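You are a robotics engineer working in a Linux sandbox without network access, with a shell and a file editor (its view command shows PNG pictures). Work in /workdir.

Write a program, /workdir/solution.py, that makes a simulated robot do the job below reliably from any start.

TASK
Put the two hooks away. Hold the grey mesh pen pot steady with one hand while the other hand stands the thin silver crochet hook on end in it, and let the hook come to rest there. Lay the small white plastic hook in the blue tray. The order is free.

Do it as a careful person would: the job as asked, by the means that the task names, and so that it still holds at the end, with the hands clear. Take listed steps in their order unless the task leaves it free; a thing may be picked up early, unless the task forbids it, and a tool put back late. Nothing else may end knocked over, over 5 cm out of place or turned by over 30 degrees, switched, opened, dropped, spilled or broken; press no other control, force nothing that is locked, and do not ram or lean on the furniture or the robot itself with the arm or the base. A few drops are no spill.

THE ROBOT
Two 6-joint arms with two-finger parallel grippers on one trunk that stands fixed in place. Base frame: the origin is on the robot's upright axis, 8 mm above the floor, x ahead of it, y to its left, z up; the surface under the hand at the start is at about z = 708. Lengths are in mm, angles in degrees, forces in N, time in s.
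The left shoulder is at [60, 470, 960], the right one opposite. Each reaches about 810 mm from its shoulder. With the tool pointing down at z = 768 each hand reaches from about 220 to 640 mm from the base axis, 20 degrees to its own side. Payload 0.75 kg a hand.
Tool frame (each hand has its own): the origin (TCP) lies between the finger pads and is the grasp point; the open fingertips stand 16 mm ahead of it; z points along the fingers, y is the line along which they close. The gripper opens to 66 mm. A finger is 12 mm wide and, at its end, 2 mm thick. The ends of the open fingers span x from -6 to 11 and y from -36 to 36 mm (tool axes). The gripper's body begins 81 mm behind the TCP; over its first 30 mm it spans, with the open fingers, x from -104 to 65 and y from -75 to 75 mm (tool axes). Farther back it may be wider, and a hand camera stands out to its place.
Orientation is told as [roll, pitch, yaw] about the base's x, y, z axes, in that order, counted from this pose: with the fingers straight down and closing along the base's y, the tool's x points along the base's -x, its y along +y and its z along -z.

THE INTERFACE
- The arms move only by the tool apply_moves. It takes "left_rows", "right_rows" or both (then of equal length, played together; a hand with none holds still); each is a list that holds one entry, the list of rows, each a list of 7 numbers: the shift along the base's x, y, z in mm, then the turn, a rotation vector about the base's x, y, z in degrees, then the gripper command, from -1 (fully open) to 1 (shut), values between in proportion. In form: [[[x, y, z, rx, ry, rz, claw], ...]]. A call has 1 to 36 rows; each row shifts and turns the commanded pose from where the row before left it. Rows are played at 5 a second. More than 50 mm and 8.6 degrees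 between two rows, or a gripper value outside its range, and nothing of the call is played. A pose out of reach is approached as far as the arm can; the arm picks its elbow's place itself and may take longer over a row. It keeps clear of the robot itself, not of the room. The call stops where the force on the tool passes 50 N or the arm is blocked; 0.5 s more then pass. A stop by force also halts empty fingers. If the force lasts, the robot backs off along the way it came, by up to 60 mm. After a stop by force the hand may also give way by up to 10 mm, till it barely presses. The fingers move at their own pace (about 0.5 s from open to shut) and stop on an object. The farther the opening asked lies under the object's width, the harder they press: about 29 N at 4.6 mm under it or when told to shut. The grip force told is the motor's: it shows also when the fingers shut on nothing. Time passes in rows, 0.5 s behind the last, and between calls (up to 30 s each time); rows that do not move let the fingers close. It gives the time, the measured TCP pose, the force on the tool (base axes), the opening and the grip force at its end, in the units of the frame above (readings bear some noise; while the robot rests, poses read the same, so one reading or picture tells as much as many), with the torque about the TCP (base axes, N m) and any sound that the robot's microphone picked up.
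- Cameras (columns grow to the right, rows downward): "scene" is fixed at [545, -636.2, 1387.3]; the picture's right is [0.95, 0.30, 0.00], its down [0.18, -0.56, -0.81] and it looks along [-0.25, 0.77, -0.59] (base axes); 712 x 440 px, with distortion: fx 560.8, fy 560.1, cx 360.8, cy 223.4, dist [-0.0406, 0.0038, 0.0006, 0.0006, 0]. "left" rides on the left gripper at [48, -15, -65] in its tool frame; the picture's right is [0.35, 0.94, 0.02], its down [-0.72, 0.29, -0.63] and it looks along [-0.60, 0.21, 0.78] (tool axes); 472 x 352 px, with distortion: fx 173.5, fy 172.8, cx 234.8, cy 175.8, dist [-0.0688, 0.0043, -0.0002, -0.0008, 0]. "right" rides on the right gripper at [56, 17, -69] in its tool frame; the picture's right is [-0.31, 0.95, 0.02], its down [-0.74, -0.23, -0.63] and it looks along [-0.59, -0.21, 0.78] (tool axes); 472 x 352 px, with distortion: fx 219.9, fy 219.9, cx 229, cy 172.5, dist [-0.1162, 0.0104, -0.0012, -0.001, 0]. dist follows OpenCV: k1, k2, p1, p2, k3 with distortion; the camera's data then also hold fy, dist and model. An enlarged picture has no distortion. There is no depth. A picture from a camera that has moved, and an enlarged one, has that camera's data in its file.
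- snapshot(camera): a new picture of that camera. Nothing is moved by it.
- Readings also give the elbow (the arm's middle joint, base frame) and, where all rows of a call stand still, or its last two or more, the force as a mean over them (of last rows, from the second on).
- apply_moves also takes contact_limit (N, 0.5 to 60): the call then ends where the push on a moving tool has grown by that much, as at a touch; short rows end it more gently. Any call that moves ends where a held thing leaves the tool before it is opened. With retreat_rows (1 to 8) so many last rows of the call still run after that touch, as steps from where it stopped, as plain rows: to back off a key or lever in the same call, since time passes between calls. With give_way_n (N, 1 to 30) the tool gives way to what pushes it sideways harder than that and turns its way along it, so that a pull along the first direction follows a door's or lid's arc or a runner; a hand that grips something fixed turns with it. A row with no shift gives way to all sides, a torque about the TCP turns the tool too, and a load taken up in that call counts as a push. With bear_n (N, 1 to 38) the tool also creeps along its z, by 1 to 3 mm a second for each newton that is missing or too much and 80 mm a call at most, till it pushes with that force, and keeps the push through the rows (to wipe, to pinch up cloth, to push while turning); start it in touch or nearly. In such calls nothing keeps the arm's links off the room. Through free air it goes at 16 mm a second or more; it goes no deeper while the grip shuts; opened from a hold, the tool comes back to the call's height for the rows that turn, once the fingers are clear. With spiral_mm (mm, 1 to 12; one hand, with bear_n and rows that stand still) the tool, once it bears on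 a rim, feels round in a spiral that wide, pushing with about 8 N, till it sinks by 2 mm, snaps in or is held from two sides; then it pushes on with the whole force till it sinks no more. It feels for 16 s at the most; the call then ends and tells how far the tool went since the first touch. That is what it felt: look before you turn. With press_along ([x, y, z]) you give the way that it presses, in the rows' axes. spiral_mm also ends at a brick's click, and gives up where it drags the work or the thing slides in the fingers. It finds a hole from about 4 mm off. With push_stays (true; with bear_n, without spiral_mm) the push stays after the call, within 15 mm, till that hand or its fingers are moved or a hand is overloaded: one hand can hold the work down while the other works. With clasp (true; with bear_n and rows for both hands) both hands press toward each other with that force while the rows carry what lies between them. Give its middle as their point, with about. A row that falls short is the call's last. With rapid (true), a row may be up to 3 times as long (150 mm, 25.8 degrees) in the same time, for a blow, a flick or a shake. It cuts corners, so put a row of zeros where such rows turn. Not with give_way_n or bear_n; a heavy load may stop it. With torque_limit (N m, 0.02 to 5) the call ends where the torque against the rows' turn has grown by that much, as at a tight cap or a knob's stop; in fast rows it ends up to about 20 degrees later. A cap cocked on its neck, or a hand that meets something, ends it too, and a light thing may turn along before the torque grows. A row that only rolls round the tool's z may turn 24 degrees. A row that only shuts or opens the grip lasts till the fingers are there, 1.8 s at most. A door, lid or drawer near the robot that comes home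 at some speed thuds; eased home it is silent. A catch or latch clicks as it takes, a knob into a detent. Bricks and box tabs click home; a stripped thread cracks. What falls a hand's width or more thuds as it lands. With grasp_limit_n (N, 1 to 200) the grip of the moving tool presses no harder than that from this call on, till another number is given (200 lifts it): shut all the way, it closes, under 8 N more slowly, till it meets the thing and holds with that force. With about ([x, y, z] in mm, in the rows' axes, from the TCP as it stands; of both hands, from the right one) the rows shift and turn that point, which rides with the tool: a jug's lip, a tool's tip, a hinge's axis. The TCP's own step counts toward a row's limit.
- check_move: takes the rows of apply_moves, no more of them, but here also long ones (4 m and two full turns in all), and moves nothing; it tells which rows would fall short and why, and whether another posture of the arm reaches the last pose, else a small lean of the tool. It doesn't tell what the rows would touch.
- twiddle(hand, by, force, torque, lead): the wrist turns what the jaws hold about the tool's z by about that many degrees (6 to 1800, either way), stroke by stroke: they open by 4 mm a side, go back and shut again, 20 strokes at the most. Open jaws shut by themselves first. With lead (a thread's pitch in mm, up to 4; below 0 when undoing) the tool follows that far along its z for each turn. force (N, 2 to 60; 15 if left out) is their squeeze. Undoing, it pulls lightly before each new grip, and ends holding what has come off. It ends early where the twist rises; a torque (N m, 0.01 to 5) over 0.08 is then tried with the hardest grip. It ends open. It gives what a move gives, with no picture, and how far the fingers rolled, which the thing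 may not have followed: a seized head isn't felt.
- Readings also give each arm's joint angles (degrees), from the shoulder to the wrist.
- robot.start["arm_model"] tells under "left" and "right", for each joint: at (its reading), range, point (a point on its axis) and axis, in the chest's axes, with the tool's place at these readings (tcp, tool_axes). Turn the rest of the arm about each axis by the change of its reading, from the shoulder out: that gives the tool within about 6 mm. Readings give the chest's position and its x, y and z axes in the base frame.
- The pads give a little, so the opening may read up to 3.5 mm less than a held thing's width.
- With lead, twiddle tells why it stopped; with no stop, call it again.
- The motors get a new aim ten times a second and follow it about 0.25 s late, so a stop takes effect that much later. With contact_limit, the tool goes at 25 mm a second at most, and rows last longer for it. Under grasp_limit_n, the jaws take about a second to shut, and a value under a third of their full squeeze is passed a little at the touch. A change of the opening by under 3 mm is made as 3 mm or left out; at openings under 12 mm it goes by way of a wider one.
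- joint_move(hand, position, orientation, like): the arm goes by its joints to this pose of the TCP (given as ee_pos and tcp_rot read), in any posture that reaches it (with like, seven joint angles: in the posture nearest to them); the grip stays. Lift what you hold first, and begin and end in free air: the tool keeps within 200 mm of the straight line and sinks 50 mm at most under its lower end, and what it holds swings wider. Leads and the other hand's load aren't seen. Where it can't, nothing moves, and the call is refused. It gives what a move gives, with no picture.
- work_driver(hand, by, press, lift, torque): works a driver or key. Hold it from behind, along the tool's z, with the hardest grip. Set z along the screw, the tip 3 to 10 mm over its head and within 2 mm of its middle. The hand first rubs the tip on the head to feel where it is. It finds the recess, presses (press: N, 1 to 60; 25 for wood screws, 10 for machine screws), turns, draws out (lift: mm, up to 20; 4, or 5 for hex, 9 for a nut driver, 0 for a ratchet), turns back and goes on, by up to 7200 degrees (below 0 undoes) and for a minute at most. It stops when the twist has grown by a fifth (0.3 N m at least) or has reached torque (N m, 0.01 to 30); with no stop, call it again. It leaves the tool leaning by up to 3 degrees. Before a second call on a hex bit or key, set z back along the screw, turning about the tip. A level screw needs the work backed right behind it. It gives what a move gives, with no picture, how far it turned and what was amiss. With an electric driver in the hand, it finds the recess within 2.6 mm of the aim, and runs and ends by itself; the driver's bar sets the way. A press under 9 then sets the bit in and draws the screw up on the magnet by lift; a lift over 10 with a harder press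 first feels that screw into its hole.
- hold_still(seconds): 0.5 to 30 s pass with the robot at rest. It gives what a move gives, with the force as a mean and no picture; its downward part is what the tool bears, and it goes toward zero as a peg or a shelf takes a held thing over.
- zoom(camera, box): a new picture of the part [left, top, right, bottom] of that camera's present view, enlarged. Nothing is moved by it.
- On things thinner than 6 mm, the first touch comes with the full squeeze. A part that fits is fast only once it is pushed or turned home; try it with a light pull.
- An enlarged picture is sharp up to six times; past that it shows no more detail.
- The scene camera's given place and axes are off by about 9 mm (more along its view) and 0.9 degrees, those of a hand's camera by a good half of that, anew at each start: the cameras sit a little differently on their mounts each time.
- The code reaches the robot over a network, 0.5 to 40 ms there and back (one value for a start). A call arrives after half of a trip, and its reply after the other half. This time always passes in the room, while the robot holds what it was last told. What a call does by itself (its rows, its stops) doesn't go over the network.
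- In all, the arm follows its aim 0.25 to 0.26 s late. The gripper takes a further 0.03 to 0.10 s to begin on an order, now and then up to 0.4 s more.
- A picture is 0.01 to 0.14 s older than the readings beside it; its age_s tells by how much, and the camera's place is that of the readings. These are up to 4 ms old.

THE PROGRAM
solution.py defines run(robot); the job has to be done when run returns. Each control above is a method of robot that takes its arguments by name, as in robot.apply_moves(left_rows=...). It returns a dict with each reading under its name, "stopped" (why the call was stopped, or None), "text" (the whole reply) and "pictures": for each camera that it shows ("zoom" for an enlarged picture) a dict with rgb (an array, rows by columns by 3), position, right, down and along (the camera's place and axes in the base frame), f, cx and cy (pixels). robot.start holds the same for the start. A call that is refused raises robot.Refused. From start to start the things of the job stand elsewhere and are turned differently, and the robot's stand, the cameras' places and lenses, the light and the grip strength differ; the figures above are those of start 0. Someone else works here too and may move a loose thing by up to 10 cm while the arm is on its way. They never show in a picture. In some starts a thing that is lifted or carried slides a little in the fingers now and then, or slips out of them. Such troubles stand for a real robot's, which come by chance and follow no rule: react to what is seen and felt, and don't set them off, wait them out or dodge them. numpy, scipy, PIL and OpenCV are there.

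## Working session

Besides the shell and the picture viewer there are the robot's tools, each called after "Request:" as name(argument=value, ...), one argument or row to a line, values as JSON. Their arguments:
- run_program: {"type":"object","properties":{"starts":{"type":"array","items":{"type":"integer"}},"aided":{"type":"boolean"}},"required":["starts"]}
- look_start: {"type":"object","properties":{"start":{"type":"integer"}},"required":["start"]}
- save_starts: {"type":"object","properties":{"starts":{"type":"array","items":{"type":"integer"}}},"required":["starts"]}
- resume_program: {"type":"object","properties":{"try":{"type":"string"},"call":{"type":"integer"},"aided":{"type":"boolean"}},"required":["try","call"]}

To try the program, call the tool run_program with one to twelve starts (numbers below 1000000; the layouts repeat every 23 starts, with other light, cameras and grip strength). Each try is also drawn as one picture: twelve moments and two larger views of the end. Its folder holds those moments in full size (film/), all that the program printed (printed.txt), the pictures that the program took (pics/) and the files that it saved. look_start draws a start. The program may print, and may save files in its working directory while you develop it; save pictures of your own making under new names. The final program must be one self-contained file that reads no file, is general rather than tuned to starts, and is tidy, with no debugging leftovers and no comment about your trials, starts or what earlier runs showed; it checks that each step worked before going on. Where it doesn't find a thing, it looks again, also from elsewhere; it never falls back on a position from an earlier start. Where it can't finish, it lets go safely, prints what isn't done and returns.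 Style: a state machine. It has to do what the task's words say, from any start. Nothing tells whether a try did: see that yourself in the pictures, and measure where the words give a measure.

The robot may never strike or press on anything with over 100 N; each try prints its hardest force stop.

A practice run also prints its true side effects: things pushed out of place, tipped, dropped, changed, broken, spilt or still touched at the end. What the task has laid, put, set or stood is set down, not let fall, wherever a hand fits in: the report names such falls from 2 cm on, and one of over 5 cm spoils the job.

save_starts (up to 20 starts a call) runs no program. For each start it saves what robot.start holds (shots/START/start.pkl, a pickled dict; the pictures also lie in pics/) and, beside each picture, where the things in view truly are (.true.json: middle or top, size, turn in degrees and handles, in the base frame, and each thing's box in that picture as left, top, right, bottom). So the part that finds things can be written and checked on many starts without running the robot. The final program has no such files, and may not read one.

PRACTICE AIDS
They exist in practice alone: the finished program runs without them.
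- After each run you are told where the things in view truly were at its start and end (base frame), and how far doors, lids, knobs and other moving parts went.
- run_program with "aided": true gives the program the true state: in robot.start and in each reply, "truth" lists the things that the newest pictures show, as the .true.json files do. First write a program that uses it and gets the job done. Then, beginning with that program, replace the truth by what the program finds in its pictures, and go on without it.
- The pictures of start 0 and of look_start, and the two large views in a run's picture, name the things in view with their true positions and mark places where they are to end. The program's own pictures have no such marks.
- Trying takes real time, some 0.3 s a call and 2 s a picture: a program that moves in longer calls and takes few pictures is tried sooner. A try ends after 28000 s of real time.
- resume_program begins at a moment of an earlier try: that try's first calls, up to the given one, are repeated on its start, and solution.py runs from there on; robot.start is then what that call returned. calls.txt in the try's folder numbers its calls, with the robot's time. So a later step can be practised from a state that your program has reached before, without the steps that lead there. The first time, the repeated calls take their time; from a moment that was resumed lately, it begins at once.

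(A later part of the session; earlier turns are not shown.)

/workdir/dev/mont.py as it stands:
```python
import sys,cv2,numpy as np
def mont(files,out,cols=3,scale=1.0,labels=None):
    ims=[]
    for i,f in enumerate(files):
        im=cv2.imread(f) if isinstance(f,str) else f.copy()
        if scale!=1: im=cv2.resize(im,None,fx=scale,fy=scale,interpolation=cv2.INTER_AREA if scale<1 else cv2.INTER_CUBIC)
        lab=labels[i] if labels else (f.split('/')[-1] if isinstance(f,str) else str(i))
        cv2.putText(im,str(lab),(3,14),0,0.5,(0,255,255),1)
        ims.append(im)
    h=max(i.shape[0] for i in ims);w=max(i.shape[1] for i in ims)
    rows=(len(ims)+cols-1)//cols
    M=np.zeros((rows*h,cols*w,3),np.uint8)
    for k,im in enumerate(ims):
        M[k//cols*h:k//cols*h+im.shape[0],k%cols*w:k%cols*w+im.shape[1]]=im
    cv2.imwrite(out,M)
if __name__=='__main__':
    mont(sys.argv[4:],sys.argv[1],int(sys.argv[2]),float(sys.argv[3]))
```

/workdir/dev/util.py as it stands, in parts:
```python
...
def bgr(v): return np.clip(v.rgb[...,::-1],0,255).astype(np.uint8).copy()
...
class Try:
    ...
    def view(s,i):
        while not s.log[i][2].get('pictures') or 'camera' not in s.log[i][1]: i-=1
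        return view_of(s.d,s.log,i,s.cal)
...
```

```bash
cd /workdir/dev && cat src/50_room.py src/60_arm.py
```

```text
# --------------------------------------------------------------------------------------
# What the arms have to keep clear of
# --------------------------------------------------------------------------------------

TALLEST = 245  # nothing near the work stands higher above the table


def box_plan(centre, yaw, half):
    """The signed distance to a rectangle on the floor plan."""
    axes = turn("z", yaw)[:2, :2]

    def distance(xy):
        over = np.abs((xy - centre[:2]) @ axes) - half
        return np.linalg.norm(np.maximum(over, 0), axis=-1) + np.minimum(over.max(-1), 0)
    return distance


def disc_plan(centre, radius):
    return lambda xy: np.linalg.norm(xy - centre[:2], axis=-1) - radius


def wall_of(plan, thickness):
    return lambda xy: np.abs(plan(xy) + thickness / 2) - thickness / 2


def grid_plan(origin, cell, taken):
    distance = (ndimage.distance_transform_edt(~taken) - 0.5) * cell

    def lookup(xy):
        return ndimage.map_coordinates(distance, np.moveaxis((xy - origin) / cell, -1, 0),
                                       order=1, mode="nearest")
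    return lookup


def carve(views, columns):
    """For columns of points above the table: how many of them, from below, are seen in front
    of plain background in no view, and whether green shows there."""
    free, green = np.zeros((2,) + columns.shape[:-1])
    for view in views:
        colours, uv = view.colours(), view.project(columns)
        uv[(columns - view.position) @ view.axes[:, 2] < 30] = -9
        even = np.linalg.norm(slopes(np.log(colours[..., 2] + 0.05)), axis=-1) < 0.03
        plain = even & (colours[..., 1] < 0.2) & (colours[..., 2] > 0.55)
        plain = cv2.morphologyEx(np.uint8(plain | tinted(colours, *TRAY_HUES)), cv2.MORPH_OPEN,
                                 cv2.getStructuringElement(cv2.MORPH_ELLIPSE, (9, 9)))
        free += sample(np.float32(plain), uv)
        green += sample(np.float32(tinted(colours, 100, 185)), uv)
    solid = np.cumprod(free < 0.7, -1) > 0
    return solid.sum(-1), (solid & (green > 1.8)).any(-1)


class Room:
    """Upright solids, each given by its floor plan and the height of its top."""

    def __init__(self):
        self.solids = {"deck": (box_plan(np.array([-30.0, 0.0]), 0, [205, 600]), 835.0),
                       "mast": (disc_plan(np.array([-190.0, 0.0]), 50), 2000.0)}

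    def lay_table(self, tray):
        self.solids["table"] = (lambda xy: 150 - xy[..., 0], tray.place[2])
        self.solids["tray"] = (wall_of(box_plan(tray.place, tray.yaw, tray.half), 4), tray.top)

    def fence_off(self, top):
        """Keep the arms above everything on the table till it has been mapped."""
        self.solids["unmapped"] = (lambda xy: 230 - xy[..., 0], top)

    def put(self, thing):
        (x, y), sides, angle = cv2.minAreaRect(thing.corners[:, :2].astype(np.float32))
        plan = (wall_of(disc_plan(thing.centre, Pot.RADIUS * thing.size), 4) if isinstance(thing, Pot)
                else box_plan(np.array([x, y]), angle * DEG, np.array(sides) / 2))
        self.solids[thing.NAME] = (plan, thing.corners[:, 2].max())

    def map_clutter(self, views, table, work):
        """Map what else stands on the table. It all stands behind the places of the work. The
        green things, a bottle and a press, are tall, with thin parts that stick out."""
        columns = np.stack(np.meshgrid(np.arange(150, 950, 10.0), np.arange(-600, 900, 10.0),
                                       table + np.arange(20, 170, 10.0), indexing="ij"), -1)
        counts, green = carve(views, columns)
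        x, y = columns[..., 0, 0], columns[..., 0, 1]
        work = np.array(sorted(work, key=lambda place: place[1]))
        behind = x - np.interp(y, work[:, 1], work[:, 0])
        apart = np.linalg.norm(columns[..., :1, :2] - work[:, :2], axis=-1).min(-1)
        heights = np.where((behind > 20) & (apart > 75), 10 + 10 * counts, 0)
        green = ndimage.binary_opening(green & (behind > -40) & (apart > 50), np.ones((2, 2)))
        tall = ndimage.binary_dilation(green, iterations=4, mask=counts > 1)
        layers = {50: heights > 30, 80: heights > 50, 130: heights > 90,
                  TALLEST: ndimage.binary_dilation(tall, np.ones((3, 3)))}
        self.solids.pop("unmapped", None)
        for top, taken in layers.items():
            if taken.any():
                self.solids[f"clutter {top}"] = (grid_plan(columns[0, 0, 0, :2], 10, taken), table + top)

    def clearance(self, balls, skip=()):
        """The least distance from a set of balls to the solids."""
        least = np.full(balls.shape[:-1], 200.0)
        for name, (plan, top) in self.solids.items():
            if name not in skip:
                beside, above = plan(balls[..., :2]), balls[..., 2] - top
                outside = np.hypot(np.maximum(beside, 0), np.maximum(above, 0))
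                least = np.minimum(least, outside + np.minimum(np.maximum(beside, above), 0))
        return (least - balls[..., 3]).min(-1)


# --------------------------------------------------------------------------------------
# Moving an arm
# --------------------------------------------------------------------------------------

class Link:
    """The robot and its newest readings."""

    def __init__(self, robot):
        self.robot = robot
        self.reading = robot.start

    def call(self, name, **arguments):
        try:
            reply = getattr(self.robot, name)(**arguments)
        except self.robot.Refused as refusal:
            raise Setback(f"{name} was refused: {refusal}") from None
        if "left_ee_pos" in reply:
            self.reading = reply
        return reply


class Arm:
    """One arm. Its poses are true ones: the calibration corrects the readings."""
    FRICTION = np.array([0.25, 0.65, 0.35, 0.2, 0.1, 0.1]) * DEG  # how far joints trail their aim

    def __init__(self, side, link, calibration, room):
        self.side, self.link, self.calibration, self.room = side, link, calibration, room
        self.other = None
        self.claw = -1.0
        self.aim = read_pose(link.reading, side)  # the commanded pose
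        self.trailing = np.zeros(6)  # the way that each joint last turned
        self.load = NO_LOAD  # balls round the held thing, tool frame
        self.failures = []  # postures in which something went wrong

    @property
    def q(self):
        return (inverse(self.side, *read_pose(self.link.reading, self.side))
                + self.calibration.joint_errors(self.side))

    @property
    def pose(self):
        tcp, axes = forward(self.side, self.q)[2:]
        return tcp + self.calibration.shifts[self.side], axes

    @property
    def gap(self):
        return float(self.link.reading[self.side + "_finger_gap"])

    @property
    def push(self):
        """The upward force on the tool."""
        return float(self.link.reading[self.side + "_force"][2])

    def joints(self, tcp, axes):
        return inverse(self.side, tcp - self.calibration.shifts[self.side], axes)

    def slack(self, q):
        """As slack, but the arm also has to stay on the work's side of its shoulder."""
        return np.minimum(slack(q), 35 * DEG - q[..., 0] * np.sign(SHOULDER[self.side][1]))

    def balls(self, q, gap=None, load=None):
        """Balls round the fingers, the rest of the hand, the forearm, the upper arm and the load."""
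        load = self.load if load is None else load
        local = np.vstack([FINGER_BALLS, FINGER_BALLS * [1, -1, 1, 1], BODY_BALLS,
                           [*self.calibration.mount(self.side)[0], 20]])
        opening = np.zeros((len(local), 3))
        opening[:2 * len(FINGER_BALLS), 1] = np.repeat([0.5, -0.5], len(FINGER_BALLS))
        places = local[:, :3] + np.multiply.outer(self.gap if gap is None else gap, opening)
        elbow, wrist, tcp, axes = forward(self.side, q)
        share = np.linspace(1 / 6, 1, 6)[:, None]
        centres = self.calibration.shifts[self.side] + np.concatenate([
            tcp[..., None, :] + places @ np.swapaxes(axes, -1, -2),
            wrist[..., None, :] + share * (elbow - wrist)[..., None, :],
            elbow[..., None, :] + share * (SHOULDER[self.side] - elbow)[..., None, :],
            tcp[..., None, :] + load[:, :3] @ np.swapaxes(axes, -1, -2)], -2)
        radii = np.concatenate([local[:, 3], np.repeat([55.0, 42.0], 6), load[:, 3]])[:, None]
        return np.concatenate([centres, np.broadcast_to(radii, centres.shape[:-1] + (1,))], -1)

    def clearances(self, q):
        """The distances to the room's solids and to the other arm."""
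        balls = self.balls(q)
        return np.stack([self.room.clearance(balls), ball_gap(balls, self.other.balls(self.other.q))])

    def sees(self, view, points):
        """Which of these points show in the hand camera's view and not behind the fingers."""
        fingers = self.balls(self.q)[:2 * len(FINGER_BALLS)]
        rays = unit(points - view.position)[:, None]
        aside = np.linalg.norm(np.cross(rays, fingers[:, :3] - view.position), axis=-1)
        return view.shows(view.project(points)) & (aside > 0.8 * fingers[:, 3]).all(1)

    def send(self, rows, **options):
        for first in range(0, len(rows), 36):
            part = [[*map(float, row), self.claw] for row in rows[first:first + 36]]
            reply = self.link.call("apply_moves", **{self.side + "_rows": [part]}, **options)
            for row in np.array(part):
                self.aim = self.aim[0] + row[:3], rotation(row[3:6] * DEG) @ self.aim[1]
            read = read_pose(reply, self.side)
            lag = steps_between(*map(np.stack, zip(read, self.aim))).reshape(2, 3)
            if (reply["stopped"] or "out of reach" in reply["text"]
                    or (np.linalg.norm(lag, axis=1) > [30, 6]).any()):
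                self.aim = read
            if reply["stopped"]:
                raise Setback(f"the {self.side} arm {reply['stopped']}")

    def rest(self):
        self.send(np.zeros((1, 6)))

    def grip(self, gap, force=200):
        self.claw = float(np.clip(1 - 2 * gap / FULL_GAP, -1, 1))
        self.send(np.zeros((2, 6)), grasp_limit_n=force)

    def play(self, path, step, keep_lag):
        """Follow a dense joint path from here, in rows of at most step mm that ease in and out.
        Joints that turn round are given the extra way that their friction takes up. Over a
        short way the arm keeps its present lag behind the commanded pose."""
        shares = np.concatenate([[0], np.cumsum(self.strides(path, step))])
        count = int(np.ceil(shares[-1]))
        pace = np.ones(max(count, 1)) if count < 3 else np.r_[0.3, 0.7, np.ones(count - 2), 0.7, 0.3]
        marks = np.concatenate([[0], np.cumsum(pace)]) * shares[-1] / pace.sum()
        path = np.column_stack([np.interp(marks, shares, joint) for joint in path.T])
        aims = [path[0] + self.FRICTION * self.trailing]
        for before, q in zip(path, path[1:]):
            self.trailing = np.clip(self.trailing + (q - before) / (0.25 * DEG), -1, 1)
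            aims.append(q + self.FRICTION * self.trailing)
        tcp, axes = forward(self.side, aims - self.calibration.joint_errors(self.side))[2:]
        if not keep_lag:
            tcp[0], axes[0] = self.aim
        self.send(steps_between(tcp, axes))

    def strides(self, path, step):
        """The length of each piece of a joint path, counted in rows."""
        steps = steps_between(*forward(self.side, path)[2:])
        return np.maximum.reduce([np.linalg.norm(steps[:, :3], axis=1) / step,
                                  np.linalg.norm(steps[:, 3:], axis=1) / min(6.0, step / 2),
                                  np.abs(np.diff(path, axis=0)).max(1) / (8 * DEG)]) + 1e-9

    def glide(self, tcp, axes, step=12.0):
        """Move the tool along a straight line."""
        here, lean = self.pose
        share = np.linspace(0, 1, 25)[:, None]
        swing = Rotation.from_matrix(axes @ lean.T).as_rotvec()
        path = self.joints(here + share * (tcp - here), rotation(share * swing) @ lean)
        if slack(path).min() < min(slack(path[0]), 0) - 8 * DEG:
            raise NoWay(f"a straight move is out of the {self.side} arm's reach")
        self.play(np.unwrap(path, axis=0), step, keep_lag=True)

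    def settle(self, tcp, axes, step=12.0, within=2.5):
        """Glide there and take out what the soft joints leave over."""
        for _ in range(4):
            self.glide(tcp, axes, step)
            if np.linalg.norm(self.pose[0] - tcp) < within:
                return
        if np.linalg.norm(self.pose[0] - tcp) > 8:
            raise Setback(f"the {self.side} hand did not get to its place")

    def touch_down(self, tcp, axes):
        """Sink toward this pose, at last in small steps, till something holds the tool up.
        Tells whether that happened about there."""
        if self.pose[0][2] > tcp[2] + 16:
            self.glide(tcp + UP * 12, axes, step=8)
        lag, least_push = 0.0, self.push
        while self.pose[0][2] > tcp[2] - 16:
            here = self.pose[0]
            self.send([[*np.clip((tcp - here)[:2] / 3, -0.8, 0.8), -2.5, 0, 0, 0]])
            lag = max(lag + 2.1 - (here[2] - self.pose[0][2]), 0)
            least_push = self.push if lag == 0 else least_push
            if lag > 3 or (lag > 1.5 and self.push > least_push + 12):
                return np.linalg.norm(self.pose[0] - tcp) < 20
        return False

    def rise(self, by):
        tcp, axes = self.pose
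        self.glide(tcp + UP * by, axes)

    def travel(self, goal, margin=30.0):
        """Go to these joint angles by the shortest way that is found to be clear."""
        if np.abs(goal - self.q).max() < 1.5 * DEG:
            return
        best, least = None, 1.0
        for stops in self.routes(self.q, goal):
            path = np.concatenate([np.linspace(a, b, 40) for a, b in zip(stops, stops[1:])])
            tightness = self.tightness(path, margin)
            if tightness < least:
                best, least = path, tightness
            if least <= 0:
                break
        if best is None:
            raise NoWay(f"no clear way was found for the {self.side} arm")
        self.play(best, 22.0 if len(self.load) else 30.0, keep_lag=False)

    def tightness(self, path, margin):
        """0 for a joint path that keeps the margin, as far as its ends allow; 1 for one that
        keeps half of it."""
        if slack(path).min() < min(slack(path[[0, -1]]).min(), 0) - DEG:
            return np.inf
        tcp = forward(self.side, path)[2]
        gone = np.cumsum(np.linalg.norm(np.diff(tcp, axis=0, prepend=tcp[:1]), axis=1))
        free = self.clearances(path)
        at_goal = np.maximum(free[:, -1:], [[-np.inf], [12]])
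        wanted = np.minimum(free[:, :1] + 0.1 * gone, at_goal + 0.1 * (gone[-1] - gone))
        wanted = np.minimum(wanted - 3, [[margin], [30]])
        return ((wanted - free) / (np.maximum(wanted, 0) / 2 + 3)).max()

    def routes(self, start, goal):
        """Lists of joint angles to pass: straight, over the top, and by a place aside."""
        yield [start, goal]
        for out, back in sorted(itertools.product((0, 50, 110, 180), repeat=2), key=sum)[1:]:
            yield [start, self.raised(start, out), self.raised(goal, back), goal]
        random = np.random.default_rng(0)
        for spread in np.linspace(10, 45, 80) * DEG:
            aside = np.clip((start + goal) / 2 + random.normal(0, spread, 6), JOINT_LOW, JOINT_HIGH)
            aside[0] = np.clip(aside[0], *(np.sort([start[0], goal[0]]) + [-0.3, 0.3]))
            yield [start, self.raised(start, 50), aside, self.raised(goal, 50), goal]

    def raised(self, q, by):
        """The same pose higher up, drawn toward the shoulder as far as reach requires."""
        tcp, axes = forward(self.side, q)[2:]
        higher = inverse(self.side, tcp + UP * by - level(q[0]) * np.arange(0, 200, 20)[:, None], axes)
        return np.clip(higher[np.argmax(higher[:, 2] > JOINT_LOW[2])], JOINT_LOW, JOINT_HIGH)


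class Hand(Arm):
    """An arm that takes hold of things."""
    EMPTY = 1.5  # fingers that are nearer together than this hold nothing

    def __init__(self, *arguments):
        super().__init__(*arguments)
        self.thing = self.grasp = None  # the held thing as it lay, and the tool's pose then

    @property
    def holds(self):
        return self.thing is not None and self.gap > self.EMPTY

    @property
    def held(self):
        """The held thing in the tool frame."""
        return self.thing.within(self.grasp.tcp, self.grasp.axes)

    def check_hold(self):
        if not self.holds:
            raise Setback(f"the {self.thing.NAME} is not in the fingers")

    def close_on(self, thing, force):
        self.grip(0, force)
        self.thing, self.grasp = thing, Poses(*self.pose, self.gap + 18, 0.0)
        self.check_hold()

    def lift(self, by):
        del self.room.solids[self.thing.NAME]
        self.load = self.held.balls()
        self.rise(by)
        self.check_hold()

    def bring_over(self, pose, height, margin=30.0):
        self.travel(self.joints(pose.tcp + UP * height, pose.axes), margin)
        self.settle(pose.tcp + UP * height, pose.axes, within=3.5)

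    def set_down(self, pose):
        """Lower the held thing from above this pose till it bears, and let go. Returns it."""
        self.check_hold()
        if not self.touch_down(pose.tcp, pose.axes):
            raise Setback(f"the {self.thing.NAME} found nothing to rest on")
        self.check_hold()
        self.send([[0, 0, 5, 0, 0, 0]])
        thing = self.thing.carried(self.grasp, pose.tcp, pose.axes)
        self.let_go()
        return thing

    def let_go(self):
        self.thing, self.load = None, NO_LOAD
        if self.claw == 1:
            self.grip(self.gap + 18)
```

```bash
cd /workdir/dev && cat src/70_eyes.py src/80_plans.py; cat util.py; ls . ../runs | head -120
```

```text
# --------------------------------------------------------------------------------------
# Taking pictures
# --------------------------------------------------------------------------------------

class Eyes:
    def __init__(self, link, calibration, arms):
        self.link, self.calibration, self.arms = link, calibration, arms
        self.lenses = link.robot.start["pictures"]
        self.first = {camera: View(camera, picture) for camera, picture in self.lenses.items()}

    def camera_pose(self, camera):
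        if camera == "scene":
            view = self.calibration.place(self.first[camera])
            return view.position, view.axes
        offset, lean = self.calibration.mount(camera)
        tcp, axes = self.arms[camera].pose
        return tcp + axes @ offset, axes @ lean

    def whole(self, camera):
        reply = self.link.call("snapshot", camera=camera)
        return self.calibration.place(View(camera, reply["pictures"][camera]))

    def zoom(self, camera, points, margin=0.0):
        """An enlarged picture that takes in these points, with an angle to spare round them."""
        position, axes = self.camera_pose(camera)
        local = (points - position) @ axes
        flat = np.clip(local[:, :2] / np.maximum(local[:, 2:], 10), -1.7, 1.7)
        uv = cv2.projectPoints(np.column_stack([flat, np.ones(len(flat))]), np.zeros(3),
                               np.zeros(3), *lens_of(self.lenses[camera]))[0][:, 0]
        size, spare = self.first[camera].size, margin * self.first[camera].f
        low = np.clip(uv.min(0) - spare, 0, size - 40)
        high = np.clip(uv.max(0) + spare, low + 40, size)
        half = size * np.clip(((high - low) / size).max(), 1 / 6, 1) / 2
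        middle = np.clip((low + high) / 2, half, size - half)
        box = [int(round(v)) for v in (*(middle - half), *(middle + half))]
        reply = self.link.call("zoom", camera=camera, box=box)
        return self.calibration.place(View(camera, reply["pictures"]["zoom"]))

    def panorama(self, camera, points):
        """A camera's whole picture, made sharp round these points from enlarged tiles."""
        view = self.whole(camera)
        tile = view.size
        times = float(np.clip(1.6 / view.pixels_per_mm(points.mean(0)), 2, 5))
        view.size = np.round(tile * times).astype(int)
        view.f, view.centre = view.f * times, view.centre * times
        coarse = cv2.warpAffine(view.rgb, np.eye(2, 3) * times, tuple(view.size))
        total, weights = coarse * 1e-3, np.full(coarse.shape[:2] + (1,), 1e-3, np.float32)
        uv = view.project(points)
        for middle in tile_middles(uv[view.shows(uv)], tile - 50):
            corners = middle + (tile / 2 - 5) * np.column_stack(choices((-1, 1), (-1, 1)))
            part = self.zoom(camera, view.position + view.rays(corners) * 1000)
            scale = view.f / part.f
            warp = np.column_stack([np.eye(2) * scale, view.centre - scale * part.centre])
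            fade = np.pad(np.ones(part.size[::-1] - 44, np.float32), 20, "linear_ramp")
            rgb = cv2.warpAffine(part.rgb, warp, tuple(view.size))
            weight = cv2.warpAffine(np.pad(fade, 2), warp, tuple(view.size))[..., None]
            inside = weight[::5, ::5, 0] > 0.5
            gain = np.median((coarse[::5, ::5][inside] + 1) / (rgb[::5, ::5][inside] + 1), 0)
            total += rgb * gain * weight
            weights += weight
        share = np.minimum(weights, 1)
        view.rgb = total / weights * share + coarse * (1 - share)
        return view

    def sight_lines(self, points):
        """Points on the lines from the scene camera to these points, as balls."""
        lens = self.camera_pose("scene")[0]
        along = points[:, None] + unit(lens - points)[:, None] * np.arange(0, 800, 25)[:, None]
        return np.pad(along.reshape(-1, 3), ((0, 0), (0, 1)))


def tile_middles(uv, tile):
    """Middles of tiles, in strips, that cover these pixel places."""
    def spread(values, width):
        count = max(int(np.ceil(np.ptp(values) / width)), 1)
        return (values.min() + values.max()) / 2 + (np.arange(count) - (count - 1) / 2) * width

    middles = []
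    for v in spread(uv[:, 1], tile[1]) if len(uv) else ():
        strip = uv[np.abs(uv[:, 1] - v) <= tile[1] / 2, 0]
        middles += [np.array([u, v]) for u in spread(strip, tile[0])] if len(strip) else []
    return middles


def viewing_place(arm, target, axes, distance):
    """Where the TCP is when the hand camera has the target just clear of the fingertips, and
    the line from the target to the camera."""
    lens = arm.calibration.mount(arm.side)[0]
    line = axes @ unit(lens - TIP - [20, 0, 0]) * distance[:, None]
    return target + line - axes @ lens, line


def overlooking_pose(arm, target, used, steepness):
    """A safe posture that has the target in view from at least so steep an angle, and differs
    most from those used already."""
    swing, tilt, roll, distance = choices(np.arange(-45, 46, 15), np.arange(-15, 61, 15),
                                          np.arange(-90, 91, 30), (340, 400, 470, 560))
    heading = bearing(target - SHOULDER[arm.side]) + swing * DEG
    axes = tool_axes(heading, tilt * DEG, roll * DEG)
    tcp, line = viewing_place(arm, target, axes, distance)
    q = arm.joints(tcp, axes)
    usable = ((arm.slack(q) > 10 * DEG) & (unit(line)[:, 2] > np.sin(steepness)) & (q[:, 1] > -50 * DEG)
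              & (np.abs(q[:, 3]) < 70 * DEG) & (q[:, 4] > 35 * DEG))
    q, distance = q[usable], distance[usable]
    weights = np.array([0, 1, 1, 1.2, 1, 0.6])
    novelty = np.linalg.norm((q[:, None] - np.array(used)) * weights, axis=-1).min(1)
    merit = np.where(arm.clearances(q).min(0) > 15, novelty - distance / 400, -np.inf)
    if not np.isfinite(merit).any():
        raise NoWay(f"the {arm.side} hand has no safe place to look from")
    return q[merit.argmax()]


def parking_pose(arm, sight_lines, height):
    """A drawn-in posture that keeps out of the scene camera's sight lines."""
    inward = -np.sign(SHOULDER[arm.side][1])
    swing, reach, rise = choices(np.arange(-10, 91, 10), (190, 240, 300), (0, 60))
    heading = inward * swing * DEG
    tcp = SHOULDER[arm.side] * [1, 1, 0] + level(heading) * reach[:, None] + np.outer(height + rise, UP)
    q = arm.joints(tcp, tool_axes(heading, 0.0))
    merit = np.array([min(ball_gap(balls, sight_lines), 50.0) for balls in arm.balls(q)])
    merit -= 6 * np.abs(q[:, 0] - inward * 45 * DEG) + rise / 30
    return q[np.argmax(merit - 1e3 * (arm.slack(q) < 0) - 20 * np.maximum(25 - arm.clearances(q).min(0), 0))]


# --------------------------------------------------------------------------------------
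# Choosing poses
# --------------------------------------------------------------------------------------

STUBS = np.array([14.0, 19.0])  # how far from its tail or its head the crochet hook is held
ROD_LEAN = 12 * DEG
OVER_RIM = 24.0  # how high the crochet hook passes over the pot


class Poses:
    """Tool poses to choose from, each with the opening to come in with and a cost."""

    def __init__(self, tcp, axes, gap, cost):
        self.tcp, self.axes, self.cost = tcp, axes, cost
        self.gap = np.broadcast_to(gap, np.shape(cost))

    def __getitem__(self, index):
        return Poses(self.tcp[index], self.axes[index], self.gap[index], self.cost[index])

    def ranked(self, count):
        """The cheapest of them, without those that are impossible."""
        order = np.argsort(self.cost)[:count]
        return self[order[np.isfinite(self.cost[order])]]

    @property
    def possible(self):
        return np.isfinite(self.cost).any()

    def best(self, purpose):
        if not self.possible:
            raise NoWay(f"no pose was found {purpose}")
        return self[self.cost.argmin()]

    def weighed(self, arm, rise=0.0, skip=()):
        """With the cost of joints near their ends and of little room, here and higher up."""
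        cost = np.array(self.cost, float)
        for height in {0.0, rise}:
            q = arm.joints(self.tcp + UP * height, self.axes)
            cost += lack(arm.slack(q) / DEG, 10, 0) + 0.1 * (q[:, 3] ** 2 + q[:, 5] ** 2)
            cost += sum(2 * np.exp(-8 * ((q - failed) ** 2).sum(1)) for failed in arm.failures)
            open_ = np.isfinite(cost)
            balls = arm.balls(q[open_], self.gap[open_], NO_LOAD)
            fingers, body = np.split(balls, [2 * len(FINGER_BALLS)], axis=1)
            above = (body[..., 2] - body[..., 3]).min(1) - arm.room.solids["table"][1]
            cost[open_] += (lack(arm.room.clearance(fingers, ("table", *skip)), 5, -5)
                            + lack(arm.room.clearance(body), 25, 0) + lack(above, 35, 15))
        return Poses(self.tcp, self.axes, self.gap, cost)

    def crowding(self, arm, others, rise=0.0, load=NO_LOAD):
        """For each set of the other arm's balls: the cost of how near the arm and its load come
        to it in each pose and on the way down to it."""
        heights = np.linspace(0, rise, int(rise / 35) + 1)[:, None, None]
        balls = arm.balls(arm.joints(self.tcp + UP * heights, self.axes), self.gap, load)
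        own, carried = np.split(balls, [balls.shape[2] - len(load)], axis=2)
        return np.array([lack(ball_gap(own, other).min(0), 35, 8)
                         + lack(ball_gap(carried, other).min(0), 22, 4)
                         for other in others]).reshape(len(others), len(self.cost))


def lack(value, wanted, least):
    """A cost that grows from nothing at the wanted value to impossible under the least one."""
    short = np.maximum(wanted - value, 0) / (wanted - least)
    return np.where(short > 1, np.inf, 8 * short ** 2)


def pinch_axes(heading, lean, cant):
    """Fingers that close across the heading, lean along it and cant to its side."""
    return turn("z", heading) @ turn("x", cant) @ tool_axes(0.0, lean)


def looking_poses(arm, target, distance, near):
    """Poses for a clear, steep look at the target, not far from the joint angles near."""
    swing, tilt, roll, far = choices(np.arange(-30, 31, 15), np.arange(-30, 51, 10),
                                     np.arange(-150, 151, 30), (1, 1.25, 1.55, 1.9))
    axes = tool_axes(bearing(target - SHOULDER[arm.side]) + swing * DEG, tilt * DEG, roll * DEG)
    tcp, line = viewing_place(arm, target, axes, far * distance)
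    sight = np.pad(target + line[:, None] * np.linspace(0.25, 1, 8)[:, None], ((0, 0), (0, 0), (0, 1)))
    cost = (lack(arm.room.clearance(sight, ("table", "unmapped")), 30, -30) + 6 * (far - 1)
            + lack(unit(line)[:, 2], 0.92, 0.4) + np.abs(arm.joints(tcp, axes) - near).sum(1))
    looks = Poses(tcp, axes, FULL_GAP, cost).weighed(arm)
    looks.cost += 2 * looks.crowding(arm, [arm.other.balls(arm.other.q)])[0]
    return looks


def white_hook_grasps(arm, hook):
    spots, headings, widths = map(np.array, zip(*hook.pinches()))
    spots[:, 2] = np.maximum(spots[:, 2] - 3, hook.bottom + 5)
    k, flip, lean, cant = choices(range(len(spots)), (0, np.pi), np.arange(-30, 31, 10),
                                  np.arange(-20, 21, 10))
    axes = pinch_axes(headings[k] + flip, lean * DEG, cant * DEG)
    cost = (lean / 25) ** 2 + (cant / 8) ** 2 + widths[k] / 10
    return Poses(spots[k] - axes @ TIP, axes, widths[k] + 20, cost).weighed(arm, 45, (hook.NAME,))


def laying_poses(arm, grasp, hook, tray):
    """Poses in which the white hook, as it was grasped, lies on the tray's floor."""
    yaw, along, across = choices(np.arange(-180, 180, 15) * DEG, (-15, 0, 15), (-8, 0, 8))
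    place = tray.floor + np.column_stack([along, across]) @ tray.axes[:, :2].T
    tcp = place + turn("z", yaw) @ (grasp.tcp - [*hook.centre[:2], hook.bottom])
    cost = np.abs(yaw) + np.hypot(along, across) / 12
    return Poses(tcp, turn("z", yaw) @ grasp.axes, grasp.gap, cost).weighed(arm, 45, (hook.NAME,))


def plan_white_hook(arm, hook, tray):
    """The grasps of the white hook, each with the cost of laying it down as well."""
    grasps = white_hook_grasps(arm, hook).ranked(16)
    grasps.cost += [laying_poses(arm, grasp, hook, tray).cost.min() for grasp in grasps]
    return grasps


def rim_grasps(arm, pot, depth=10.0):
    """Poses in which one finger is inside of the pot's rim and the other outside."""
    around, flip, lean = choices(np.arange(0, 360, 15) * DEG, (-np.pi / 2, np.pi / 2),
                                 np.arange(-30, 61, 10) * DEG)
    axes = pinch_axes(around + flip, lean, 0.0)
    rim = pot.mouth + level(around) * (Pot.RADIUS - 0.02) * pot.size
    tips = rim + axes[:, :, 2] * (0.8 * depth / np.cos(lean))[:, None] - UP * 0.2 * depth
    cost = lack(-lean / DEG, -45, -62)
    return Poses(tips - axes @ TIP, axes, 28.0, cost).weighed(arm, 35, (pot.NAME,))


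def plan_pot_move(arm, pot, place):
    """The grasps of the pot, each with the cost of setting it down at this place as well."""
    grasps = rim_grasps(arm, pot, depth=16.0).ranked(60)
    there = Poses(grasps.tcp + place - pot.centre, grasps.axes, grasps.gap, grasps.cost)
    return Poses(grasps.tcp, grasps.axes, grasps.gap, there.weighed(arm, 35, (pot.NAME,)).cost)


def rod_grasps(arm, rod):
    head, flip, lean, cant = choices((0, 1), (0, np.pi), np.arange(-36, 37, 6), np.arange(-12, 13, 4))
    axes = pinch_axes(bearing(rod.axes[:, 0]) + flip, lean * DEG, cant * DEG)
    spots = rod.centre + np.outer((2 * head - 1) * (rod.HALF * rod.size - STUBS[head]), rod.axes[:, 0])
    cost = (cant / 3) ** 2 + 2 * head
    return Poses(spots - axes @ TIP, axes, 24.0, cost).weighed(arm, 35, (rod.NAME,))


def free_end(rod):
    """For a rod placed in the tool frame: its end far from the fingers and the way there."""
    way = rod.axes[:, 0] * np.sign((rod.centre - TIP) @ rod.axes[:, 0])
    return rod.centre + way * rod.HALF * rod.size, way


def standing_poses(arm, rod, pot):
    """Poses in which the held rod (tool frame) stands on the pot's floor and all but leans on
    the rim."""
    foot, way = free_end(rod)
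    toward, spin = choices(np.arange(0, 360, 30) * DEG, np.arange(0, 360, 12) * DEG)
    axes = (rotation(np.cross(UP, level(toward)) * ROD_LEAN) @ turn("z", spin)
            @ Rotation.align_vectors(-UP, way)[0].as_matrix())
    out = (Pot.RADIUS - 0.05 - rod.RADIUS - np.tan(ROD_LEAN)) * pot.size - 5
    tcp = pot.placed(UP * (Pot.FLOOR - 0.5)) + level(toward) * out - axes @ foot
    return Poses(tcp, axes, 22.0, np.zeros(len(tcp))).weighed(arm, pot.size + OVER_RIM)


def plan_rod(arm, rod, pot, others):
    """The grasps of the rod, and for each set of the other arm's balls the cost of each grasp
    with that of standing the rod in the pot."""
    grasps = rod_grasps(arm, rod).ranked(24)
    costs = grasps.cost + grasps.crowding(arm, others, 35)
    for k, grasp in enumerate(grasps):
        held = rod.within(grasp.tcp, grasp.axes)
        stands = standing_poses(arm, held, pot).ranked(48)
        crowding = stands.crowding(arm, others, pot.size + OVER_RIM, held.balls())
        costs[:, k] += (stands.cost + crowding).min(1, initial=np.inf)
    return grasps, costs


def plan_hold(holder, rod, pot):
    """The holds on the pot, each with the cost of what the other hand then has to do."""
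    holds = rim_grasps(holder, pot).ranked(120)
    shut = holder.balls(holder.joints(holds.tcp, holds.axes), 5.0)
    holds.cost += plan_rod(holder.other, rod, pot, shut)[1].min(1, initial=np.inf)
    return holds


import sys,json,pickle,glob,time,os
sys.path.insert(0,'/workdir/dev')
from core import *
from mont import mont
np.set_printoptions(precision=1,suppress=True,linewidth=200)
def shot(s):
    d=pickle.load(open(f'/workdir/shots/{s}/start.pkl','rb')); T=[]
    for c in ['scene','left','right']: T+=json.load(open(f'/workdir/shots/{s}/pics/000_{c}.true.json'))['things']
    d['truth']=T; return d
def thing(r,n,key='centre'):
    for t in r.get('truth') or []:
        if t['name']==n and key in t: return t
def bgr(v): return np.clip(v.rgb[...,::-1],0,255).astype(np.uint8).copy()
def load(d):
    return pickle.load(open(d+'/log.pkl','rb'))
def view_of(d,log,i,cal=None):
    n,k,r=log[i]; c=list(r['pictures'])[0]
    f=[f for f in sorted(glob.glob(d+'/pics/*.png')) if '/000_' not in f][sum(len(e[2].get('pictures',{})) for e in log[1:i])]; assert f.endswith(c+'.png'),f
    v=View(k['camera'],dict(r['pictures'][c],rgb=cv2.imread(f)[...,::-1]))
    return cal.place(v) if cal else v
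def start_of(d,log):
    r=log[0][2]
    return dict(r,pictures={c:dict(p,rgb=cv2.imread(f'{d}/pics/000_{c}.png')[...,::-1]) for c,p in r['pictures'].items()})
RUNS=['007_start6','008_start12','008_start14','008_start17','009_start0','009_start18']+['010_start%d'%s for s in(3,4,7,10,11,16)]
class Run:
    def __init__(s,name):
        s.name=name; s.d='/workdir/runs/'+name; s.n=int(name.split('start')[1]); s.log,s.notes=load(s.d); s.start=start_of(s.d,s.log)
        s.cal=Calibration(s.start); s.truth={'truth':[t for e in s.log for t in e[2].get('truth') or []]+shot(s.n%23)['truth']}
        for i,t,k in s.notes:
            if t=='calib':
                if len(k['errors'])==36: s.cal.residuals(np.r_[k['errors'],k['tray']])
                elif os.path.exists(s.d+'/cal.npy'): s.cal.residuals(np.load(s.d+'/cal.npy'))
                else:
                    c=s.cal; c.errors[:30]=k['errors']; c.tray=Tray(k['tray'])
                    for v in s.views('cal')+[c.place(View(x,s.start['pictures'][x])) for x in SHOULDER]:
                        t,o=spot_tray(v,c.tray,90)
                        if t is not None: c.sightings.append((v,o))
                    c.add(*c.sightings.pop()); np.save(s.d+'/cal.npy',np.r_[c.errors,c.tray.values])
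    def views(s,tag,cam=None): return [view_of(s.d,s.log,i,s.cal) for i,t,k in s.notes if t==tag and cam in(None,s.log[i][1]['camera'])]
    def pano(s):
        k=[k for i,t,k in s.notes if t=='pano'][0]; v=View('scene',dict(k,rgb=cv2.imread(s.d+'/pano.png')[...,::-1]/0.85))
        v.as_told=View('scene',s.start['pictures']['scene']).as_told; return s.cal.place(v)
    def thing(s,n,key='centre'): return thing(s.truth,n,key)
def crop(im,c,r,out):
    return cv2.warpAffine(im,np.array([[out/2/r,0,out/2-c[0]*out/2/r],[0,out/2/r,out/2-c[1]*out/2/r]]),(out,out),flags=cv2.INTER_CUBIC)
KINDS={'pen pot':Pot,'crochet hook':CrochetHook,'white printed hook':WhiteHook}
def true_thing(r,n):
    t=r.thing(n); H=r.thing('pen pot')['size'][2]
    return KINDS[n].resting(np.array([*t['centre'][:2],t['foot_top_z'][0]]),turn('z',(t['yaw']+120*(n=='crochet hook'))*DEG),H)
def draw(v,ths,rad,out=260):
    c=v.project(ths[0].centre); R=rad*v.pixels_per_mm(ths[0].centre); im=crop(bgr(v),c,R,out)
    for th,col in zip(ths,[(0,0,255),(0,255,0),(255,0,0)]):
        for p in (v.project(th.placed(th.local_outline(v)[0]))-c)*out/2/R+out/2: cv2.circle(im,tuple(np.round(p*8).astype(int)),8,col,-1,cv2.LINE_AA,3)
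    return im
KN={'Pot':Pot,'CrochetHook':CrochetHook,'WhiteHook':WhiteHook}
def mk(d):
    t=KN[d['kind']](d['centre'],d['axes'],d['size']); t.score=d['score']; return t
class Try:
    def __init__(s,name):
        s.d=name if '/' in name else '/workdir/runs/'+name; s.n=int(name.split('start')[1]); s.log,s.notes=load(s.d); s.start=start_of(s.d,s.log)
        f=Calibration.add_fingers; Calibration.add_fingers=lambda s,v:None; s.cal=Calibration(s.start); Calibration.add_fingers=f
        k=[k for i,t,k in s.notes if t=='calib' and k['tray'] is not None][-1]; s.cal.residuals(np.r_[k['errors'],k['tray']])
    def view(s,i):
        while not s.log[i][2].get('pictures') or 'camera' not in s.log[i][1]: i-=1
        return view_of(s.d,s.log,i,s.cal)
    def truth(s,name,i=None,key='centre'):
        for e in reversed(s.log[:None if i is None else i+1]):
            t=thing(e[2],name,key)
            if t: return t
    def arm(s,side,i):
        import types
        link=types.SimpleNamespace(reading=[e[2] for e in s.log[:i+1] if 'left_ee_pos' in e[2]][-1]); return Arm(side,link,s.cal,Room())
def over(v,ths):
    im=bgr(v)
    for th,col in zip(ths,[(0,0,255),(0,255,0),(255,0,0)]):
        for p in v.project(th.placed(th.local_outline(v)[0])): cv2.circle(im,tuple(np.clip(np.round(p*8),-9999,9999).astype(int)),12,col,-1,cv2.LINE_AA,3)
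    return im
.:
build.py
cal1.py
collect.py
core.py
devlog.py
ed.py
fake.py
kin.py
lag.py
lint.py
maps.py
mont.py
o.sh
odd.py
ov.py
see.py
showlog.py
src
summ.py
t1.py
t10.py
t11.py
t12.py
t13.py
t14.py
t15.py
t15b.py
t2.py
t3.py
t4.py
t5.py
t6.py
t7.py
t8.py
t9.py
tags.py
trace.py
util.py

../runs:
003_start1
004_start1
005_start19
005_start2
005_start7
006_start3
007_start6
008_start0
008_start10
008_start12
008_start14
008_start16
008_start17
008_start18
008_start22
008_start3
008_start4
009_start0
009_start18
010_start10
010_start11
010_start16
010_start22
010_start3
010_start4
010_start7
011_start1
012_start0
012_start17
012_start2
012_start3
012_start4
012_start5
```

```bash
cd /workdir/dev && cat trace.py devlog.py see.py o.sh fake.py; ./o.sh 012_start3 1 400 150 | tail -40
```

```text
# ---- development tracing (not part of the final program)
_NAMES={Pot:'pen pot',CrochetHook:'crochet hook',WhiteHook:'white printed hook'}
def _truth(name,key='centre'):
    for e in reversed(SPY.log):
        for t in e[2].get('truth') or []:
            if t['name']==name and key in t: return t
def _err(th):
    t=_truth(_NAMES[type(th)]); return '' if t is None else f'err {th.centre-t["centre"]}'
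def _show(x):
    if isinstance(x,Thing): return f'<{x.NAME} {x.centre} yaw{bearing(x.axes[:,0])/DEG:.0f} up{x.axes[2]} s{x.size:.1f} sc{x.score:.2f} {_err(x)}>'
    if isinstance(x,Arm): return x.side
    if isinstance(x,type): return x.__name__
    if isinstance(x,Poses): return f'<pose {x.tcp} z{x.axes[:,2]} gap{x.gap:.0f} cost{x.cost:.1f}>'
    if isinstance(x,View): return x.camera
    if isinstance(x,list): return ','.join(map(_show,x))
    if callable(x): return ''
    return str(x)
def _trace(cls,name,after=None):
    f=getattr(cls,name,None)
    if f is None: return
    def g(s,*a,**k):
        try: r=f(s,*a,**k)
        except Setback as e:
            say('!!',name,*map(_show,a),'->',type(e).__name__,e); raise
        say(name,*[_show(x) for x in a if not isinstance(x,(Thing,np.ndarray))],'->',_show(r),after(s,*a) if after else ''); note(name,args=[x for x in a if isinstance(x,(Thing,str))],result=r if isinstance(r,Thing) else None)
        return r
    setattr(cls,name,g)
Thing.__reduce__=lambda s:(dict,(dict(s.__dict__,kind=type(s).__name__),))
def _state(s):
    note('calib',errors=s.calibration.errors,tray=s.calibration.tray.values if s.calibration.tray else None)
    return f'=========== t={s.link.reading["time"]}'
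for _s in State: _trace(Job,_s.name.lower(),_state)
def _tray(s,*a):
    t=_truth('blue parts tray','top'); tr=s.tray if isinstance(s,Scout) else s.scout.tray
    return '' if tr is None else f'{tr.place} L{tr.length:.1f}'+('' if t is None else f' err {tr.floor-t["top"]}')
_trace(Job,'sight_tray',_tray); _trace(Scout,'sight_tray',_tray); _trace(Scout,'follow_tray',_tray)
for _n in('examine','confirm','last_look','search','rod_in_pot','hook_in_tray','in_hand'): _trace(Scout,_n)
_trace(Job,'reach_for',lambda s,a,*r:f'q{a.q/DEG}'); _trace(Hand,'close_on',lambda a,*r:f'gap {a.gap} at {a.pose[0]}')
_trace(Poses,'best'); _trace(Calibration,'worst_misfit')
_td=Arm.touch_down
def _td2(s,tcp,*a,**k):
    n=len(SPY.log); r=_td(s,tcp,*a,**k); z=[e[2][s.side+'_ee_pos'][2] for e in SPY.log[n-1:] if s.side+'_ee_pos' in e[2]]
    say('touch_down',r,'off',s.pose[0]-tcp,'steps',-np.diff(z),'F',np.array([e[2][s.side+'_force'][2] for e in SPY.log[n:] if s.side+'_force' in e[2]])); return r
Arm.touch_down=_td2

def _peek(s,tag):
    if not isinstance(s.thing,CrochetHook): return
    for h in(s,s.other): SPY.snapshot(camera=h.side); note('peek '+tag,held=s.held,side=s.side)
    tcp,ax=s.pose; t=_truth('crochet hook'); p=_truth('pen pot')
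    if t: say('peek',tag,'rod err',tcp+ax@s.held.centre-t['centre'],t['foot_top_z'],'pot',p['centre'],p['yaw'],p['tilt'],'gap',s.gap)
_sd=Hand.set_down
def _sd2(s,pose):
    _peek(s,'above'); return _sd(s,pose)
Hand.set_down=_sd2
# ---- development wrapper (not part of the final program)
import pickle as _pickle, time as _time, builtins as _b
_run=run
class _Spy:
    def __init__(s,robot): s._r=robot; s.start=robot.start; s.Refused=robot.Refused; s.log=[('start',{},_strip(robot.start))]
    def __getattr__(s,n):
        def f(**k):
            try: r=getattr(s._r,n)(**k)
            except Exception as e:
                s.log.append((n,k,{'refused':str(e)})); raise
            s.log.append((n,k,_strip(r))); return r
        return f
def _strip(r): return dict(r,pictures={c:{k:v for k,v in p.items() if k!='rgb'} for c,p in r.get('pictures',{}).items()})
NOTES=[]
def note(tag,**k): NOTES.append((len(SPY.log)-1,tag,k))
def say(*a): _b.print(f'[{len(SPY.log)-1}]',*a,file=_OUT,flush=True)
def run(robot):
    global SPY,_OUT
    np.set_printoptions(precision=1,suppress=True,linewidth=200)
    SPY=_Spy(robot); _OUT=open('out.txt','w'); t0=_time.time()
    try: _run(SPY)
    finally:
        say('real',round(_time.time()-t0),'cpu',round(_time.process_time()))
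        _pickle.dump((SPY.log,NOTES),open('log.pkl','wb'))
# see.py out cols scale tag[,tag] runs...   (tag may be call numbers)
from util import *
ims=[];labs=[]; tags=sys.argv[4].split(',')
for name in sys.argv[5:]:
    r=Try(name)
    for t in tags:
        if t.isdigit(): ims.append(cv2.resize(bgr(r.view(int(t))),(472,352))); labs.append(f'{r.n} {t}')
    for i,t,k in r.notes:
        res=k.get('result'); full=t+(':'+res['kind'] if res else '')
        if t in tags or full in tags:
            ims.append(cv2.resize(over(r.view(i),[mk(res)] if res else []),(472,352))); labs.append(f'{r.n} {i} {t}'+(f' {res["score"]:.2f}' if res else ''))
mont(ims,sys.argv[1],int(sys.argv[2]),float(sys.argv[3]),labs)
#!/bin/bash
# o.sh run from to  : condensed log
awk -v a=${2:-0} -v b=${3:-99999} '{n=substr($1,2,length($1)-2)+0} n>=a&&n<=b' /workdir/runs/$1/out.txt | grep -v -E "sight_tray|best to look|\] search |\] confirm " | sed -e 's/ up\[0. 0. 1.\]//; s/===========//; s/  */ /g' | cut -c1-${4:-200}
from util import *
import types
def world(n,rng=None):
    st=shot(n); T=st['truth']+(shot(n+23)['truth'] if n<17 else []); r=types.SimpleNamespace(thing=lambda k,key='centre':thing({'truth':T},k,key))
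    Calibration.add_fingers=lambda s,v:None
    link=types.SimpleNamespace(reading=st); cal=Calibration(st); room=Room()
    L,R=[Arm(s,link,cal,room) for s in SHOULDER]; L.other=R; R.other=L
    pot,rod,hook=[true_thing(r,k) for k in KINDS]; zt=pot.bottom
    t=r.thing('blue parts tray','top'); tray=cal.tray=Tray([*t['top'][:2],zt,(t['yaw']+90)*DEG,t['size'][1]/.888,0,0]); room.lay_table(tray)
    for k,m in(('plate cleaner bottle',20),('insert press',20),('press plug',20)):
        t=r.thing(k)
        if t: room.solids[k]=(box_plan(np.array(t['centre']),t['yaw']*DEG,np.array(t['size'][:2])/2+m),zt+(80 if 'plug' in k else 245))
    if rng:
        for th in(pot,rod,hook):
            c0,a0=th.centre,th.axes
            while True:
                th.centre=c0+[*rng.uniform(-35,35,2),0]; th.axes=turn('z',rng.uniform(0,7))@a0
                if room.clearance(th.balls(),('table','deck'))>6 and th.centre[0]>225: break
            room.put(th)
    for th in(pot,rod,hook): room.put(th)
    return L,R,tray,pot,rod,hook
def desc(a,p): return f'{p.cost:.1f} tilt{np.degrees(np.arccos(-p.axes[2,2])):.0f} q{np.round(a.joints(p.tcp,p.axes)/DEG).astype(int)[2:]}'
if __name__=='__main__':
  for n in range(int(sys.argv[1]),23,2):
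    L,R,tray,pot,rod,hook=world(n,np.random.default_rng([n,int(sys.argv[2])]) if len(sys.argv)>2 else None); t0=time.time(); s=f'{n}'
    try:
        g=plan_white_hook(L,hook,tray).best('white'); s+=f' W {g.cost:.1f} gap{g.gap:.0f}'; del L.room.solids[hook.NAME]
        h=plan_hold(R,rod,pot).best('hold'); s+=' |H '+desc(R,h)
        o=R.balls(R.joints(h.tcp,h.axes),5.)[None]; G,c=plan_rod(L,rod,pot,o); g=G[c[0].argmin()]; held=rod.within(g.tcp,g.axes); s+=' |G '+desc(L,g)+f' c{np.degrees(np.arcsin(g.axes[2,1])):.0f}'
        S=standing_poses(L,held,pot); S.cost+=S.crowding(L,o,pot.size+24,held.balls())[0]; p=S.best('s'); s+=' |S '+desc(L,p)+f' gap{ball_gap(L.balls(L.joints(p.tcp+UP*np.array([0,60,124])[:,None],p.axes),22.),o[0]).round()}'
    except Setback as e: s+=' '+str(e)
    print(s,f'{time.time()-t0:.0f}s',flush=True)
[76] close_on 20 -> None gap 3.7 at [351.1 143.8 848.3]
[77] pick_white_hook -> State.LAY_WHITE_HOOK t=138.8
[77] best to lay the white hook down -> <pose [491.6 131.1 851.2] z[ 0. 0. -1.] gap22 cost0.4> 
[80] follow_tray left -> True [471.2 142.1 819.3] L130.4 err [-4.8 -1.9 0.3]
[88] touch_down True off [ 0.7 -1. 1.4] steps [ 2. 2.7 2.4 1. 1.1 -0.2 -0. ] F [ 5.2 5.1 5.2 6.1 6.3 8.2 11.1 8. ]
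[90] lay_white_hook -> State.SURVEY t=152.5
[94] follow_tray scene -> True [473.1 142.3 819.3] L130.2 err [-2.9 -1.7 0.3]
[95] examine scene 15 -> <pen pot [ 378.8 -123.4 875.8] yaw0 s113.1 sc0.67 err [ 9.8 -3.4 2.8]> 
[96] examine scene 15 -> <white hook [473.2 144.9 836.2] yaw133 s113.1 sc0.66 err [-2.8 -0.1 -3.8]> 
[97] examine scene 15 -> <crochet hook [344.6 372.4 822. ] yaw58 s113.1 sc0.59 err [-5.4 -3.6 1. ]> 
[97] survey -> State.CHOOSE t=160.4
[97] choose -> State.HOLD_POT t=160.4
[97] best to grasp the pen pot -> <pose [ 413.1 -151.4 938.4] z[ 0. 0. -1.] gap28 cost1.1> 
[100] examine right 24 -> <pen pot [ 366.6 -122.3 874.4] yaw0 s110.2 sc0.77 err [-2.4 -2.3 1.4]> 
[100] best to grasp the pen pot -> <pose [ 401. -148.7 934.4] z[-0.1 -0.1 -1. ] gap28 cost1.1> 
[103] last_look right Pot -> <pen pot [ 369.2 -122.6 874.4] yaw0 s110.2 sc0.65 err [ 0.2 -2.6 1.4]> 
[105] reach_for right Pot 35 -> <pose [ 403.6 -149. 934.4] z[-0.1 -0.1 -1. ] gap28 cost1.1> q[43.4 32. 63.6 -0.4 94.4 -1.7]
[107] close_on 7 -> None gap 4.1 at [ 403.7 -149.9 934.2]
[107] hold_pot -> State.PICK_CROCHET_HOOK t=179.1
[107] best to grasp the crochet hook -> <pose [308. 314.7 834.8] z[ 0.2 0.3 -0.9] gap26 cost1.1> 
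[110] examine left 24 -> <crochet hook [346. 375.8 821.9] yaw61 s110.2 sc0.48 err [-4. -0.2 0.9]> 
[110] best to grasp the crochet hook -> <pose [314.5 319.4 836.1] z[ 0.1 0.2 -1. ] gap26 cost1.1> 
[113] last_look left CrochetHook -> <crochet hook [345.5 375.8 821.9] yaw58 s110.2 sc0.76 err [-4.5 -0.2 0.9]> 
[115] reach_for left CrochetHook 35 -> <pose [311.4 320.9 836.1] z[ 0.1 0.2 -1. ] gap26 cost1.1> q[-40.8 3.3 130.2 20.4 50.7 67.7]
[123] touch_down True off [ 0.3 -0.6 -1.3] steps [14.4 1.9 2.9 2.6 2.2 0.9 0.1 -0. ] F [ 6.8 7.4 6.7 6.8 6.4 13.9 20.8 16.5]
[124] close_on 200 -> None gap 4.1 at [311.4 320.9 834.9]
[125] pick_crochet_hook -> State.STAND_CROCHET_HOOK t=196.7
[125] best to stand the crochet hook in the pot -> <pose [ 339.1 -148.9 955. ] z[ 0.9 -0.3 -0.3] gap22 cost0.8> 
[133] peek above rod err [-0.9 -2. 1.6] [941.0, 1080.0] pot [373.0, -122.0, 873.0] 6.0 0 gap 4.1
[146] touch_down True off [ 0.2 -0.1 -1.6] steps [4.8 4.1 5. 3. 2. 3.4 2.2 1.5 2.8 0.6 0.1 0.1] F [4.5 4.5 3.8 2.3 2.3 3. 2.6 3.4 2. 3.2 3.2 4.2 3.5]
[150] stand_crochet_hook -> State.RELEASE_POT t=230.2
[154] release_pot -> State.SURVEY t=239.8
[157] follow_tray scene -> True [473.1 142.2 819.3] L130.2 err [-2.9 -1.8 0.3]
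[158] examine scene 15 -> <pen pot [ 382.2 -124.9 875.7] yaw0 s112.9 sc0.64 err [ 9.2 -2.9 2.7]> 
[159] examine scene 15 -> <white hook [473.1 144.9 836.2] yaw133 s112.9 sc0.67 err [-2.9 -0.1 -3.8]> 
[162] examine right 24 -> <pen pot [ 371. -125.7 874.3] yaw0 s110.1 sc0.70 err [-2. -3.7 1.3]> 
[164] rod_in_pot right -> True 
[164] survey -> State.CHOOSE t=251.5
[164] choose -> State.DONE t=251.5
[164] real 291 cpu 38
```

```bash
cd /workdir/dev && grep -h "rod_in_pot" ../runs/01[12]*/out.txt; cat > t16.py <<'E'
from util import *
ims=[];labs=[]
for name in ['011_start1','012_start3','012_start4','012_start17','012_start5']:
    r=Try(name)
    for i,t,k in r.notes:
        if t=='rod_in_pot':
            idx=[j for j in range(i-8,i+1) if r.log[j][0]=='zoom'][-2:]
            for j in idx: ims.append(cv2.resize(bgr(r.view(j)),(472,352))); labs.append(f'{r.n} {j}')
            break
mont(ims,'/workdir/tmp/a.png',4,1.0,labs)
E
python3 t16.py
```

```text
[208] rod_in_pot left -> True 
[164] rod_in_pot right -> True 
[225] rod_in_pot left -> True 
[157] rod_in_pot right -> True 
```

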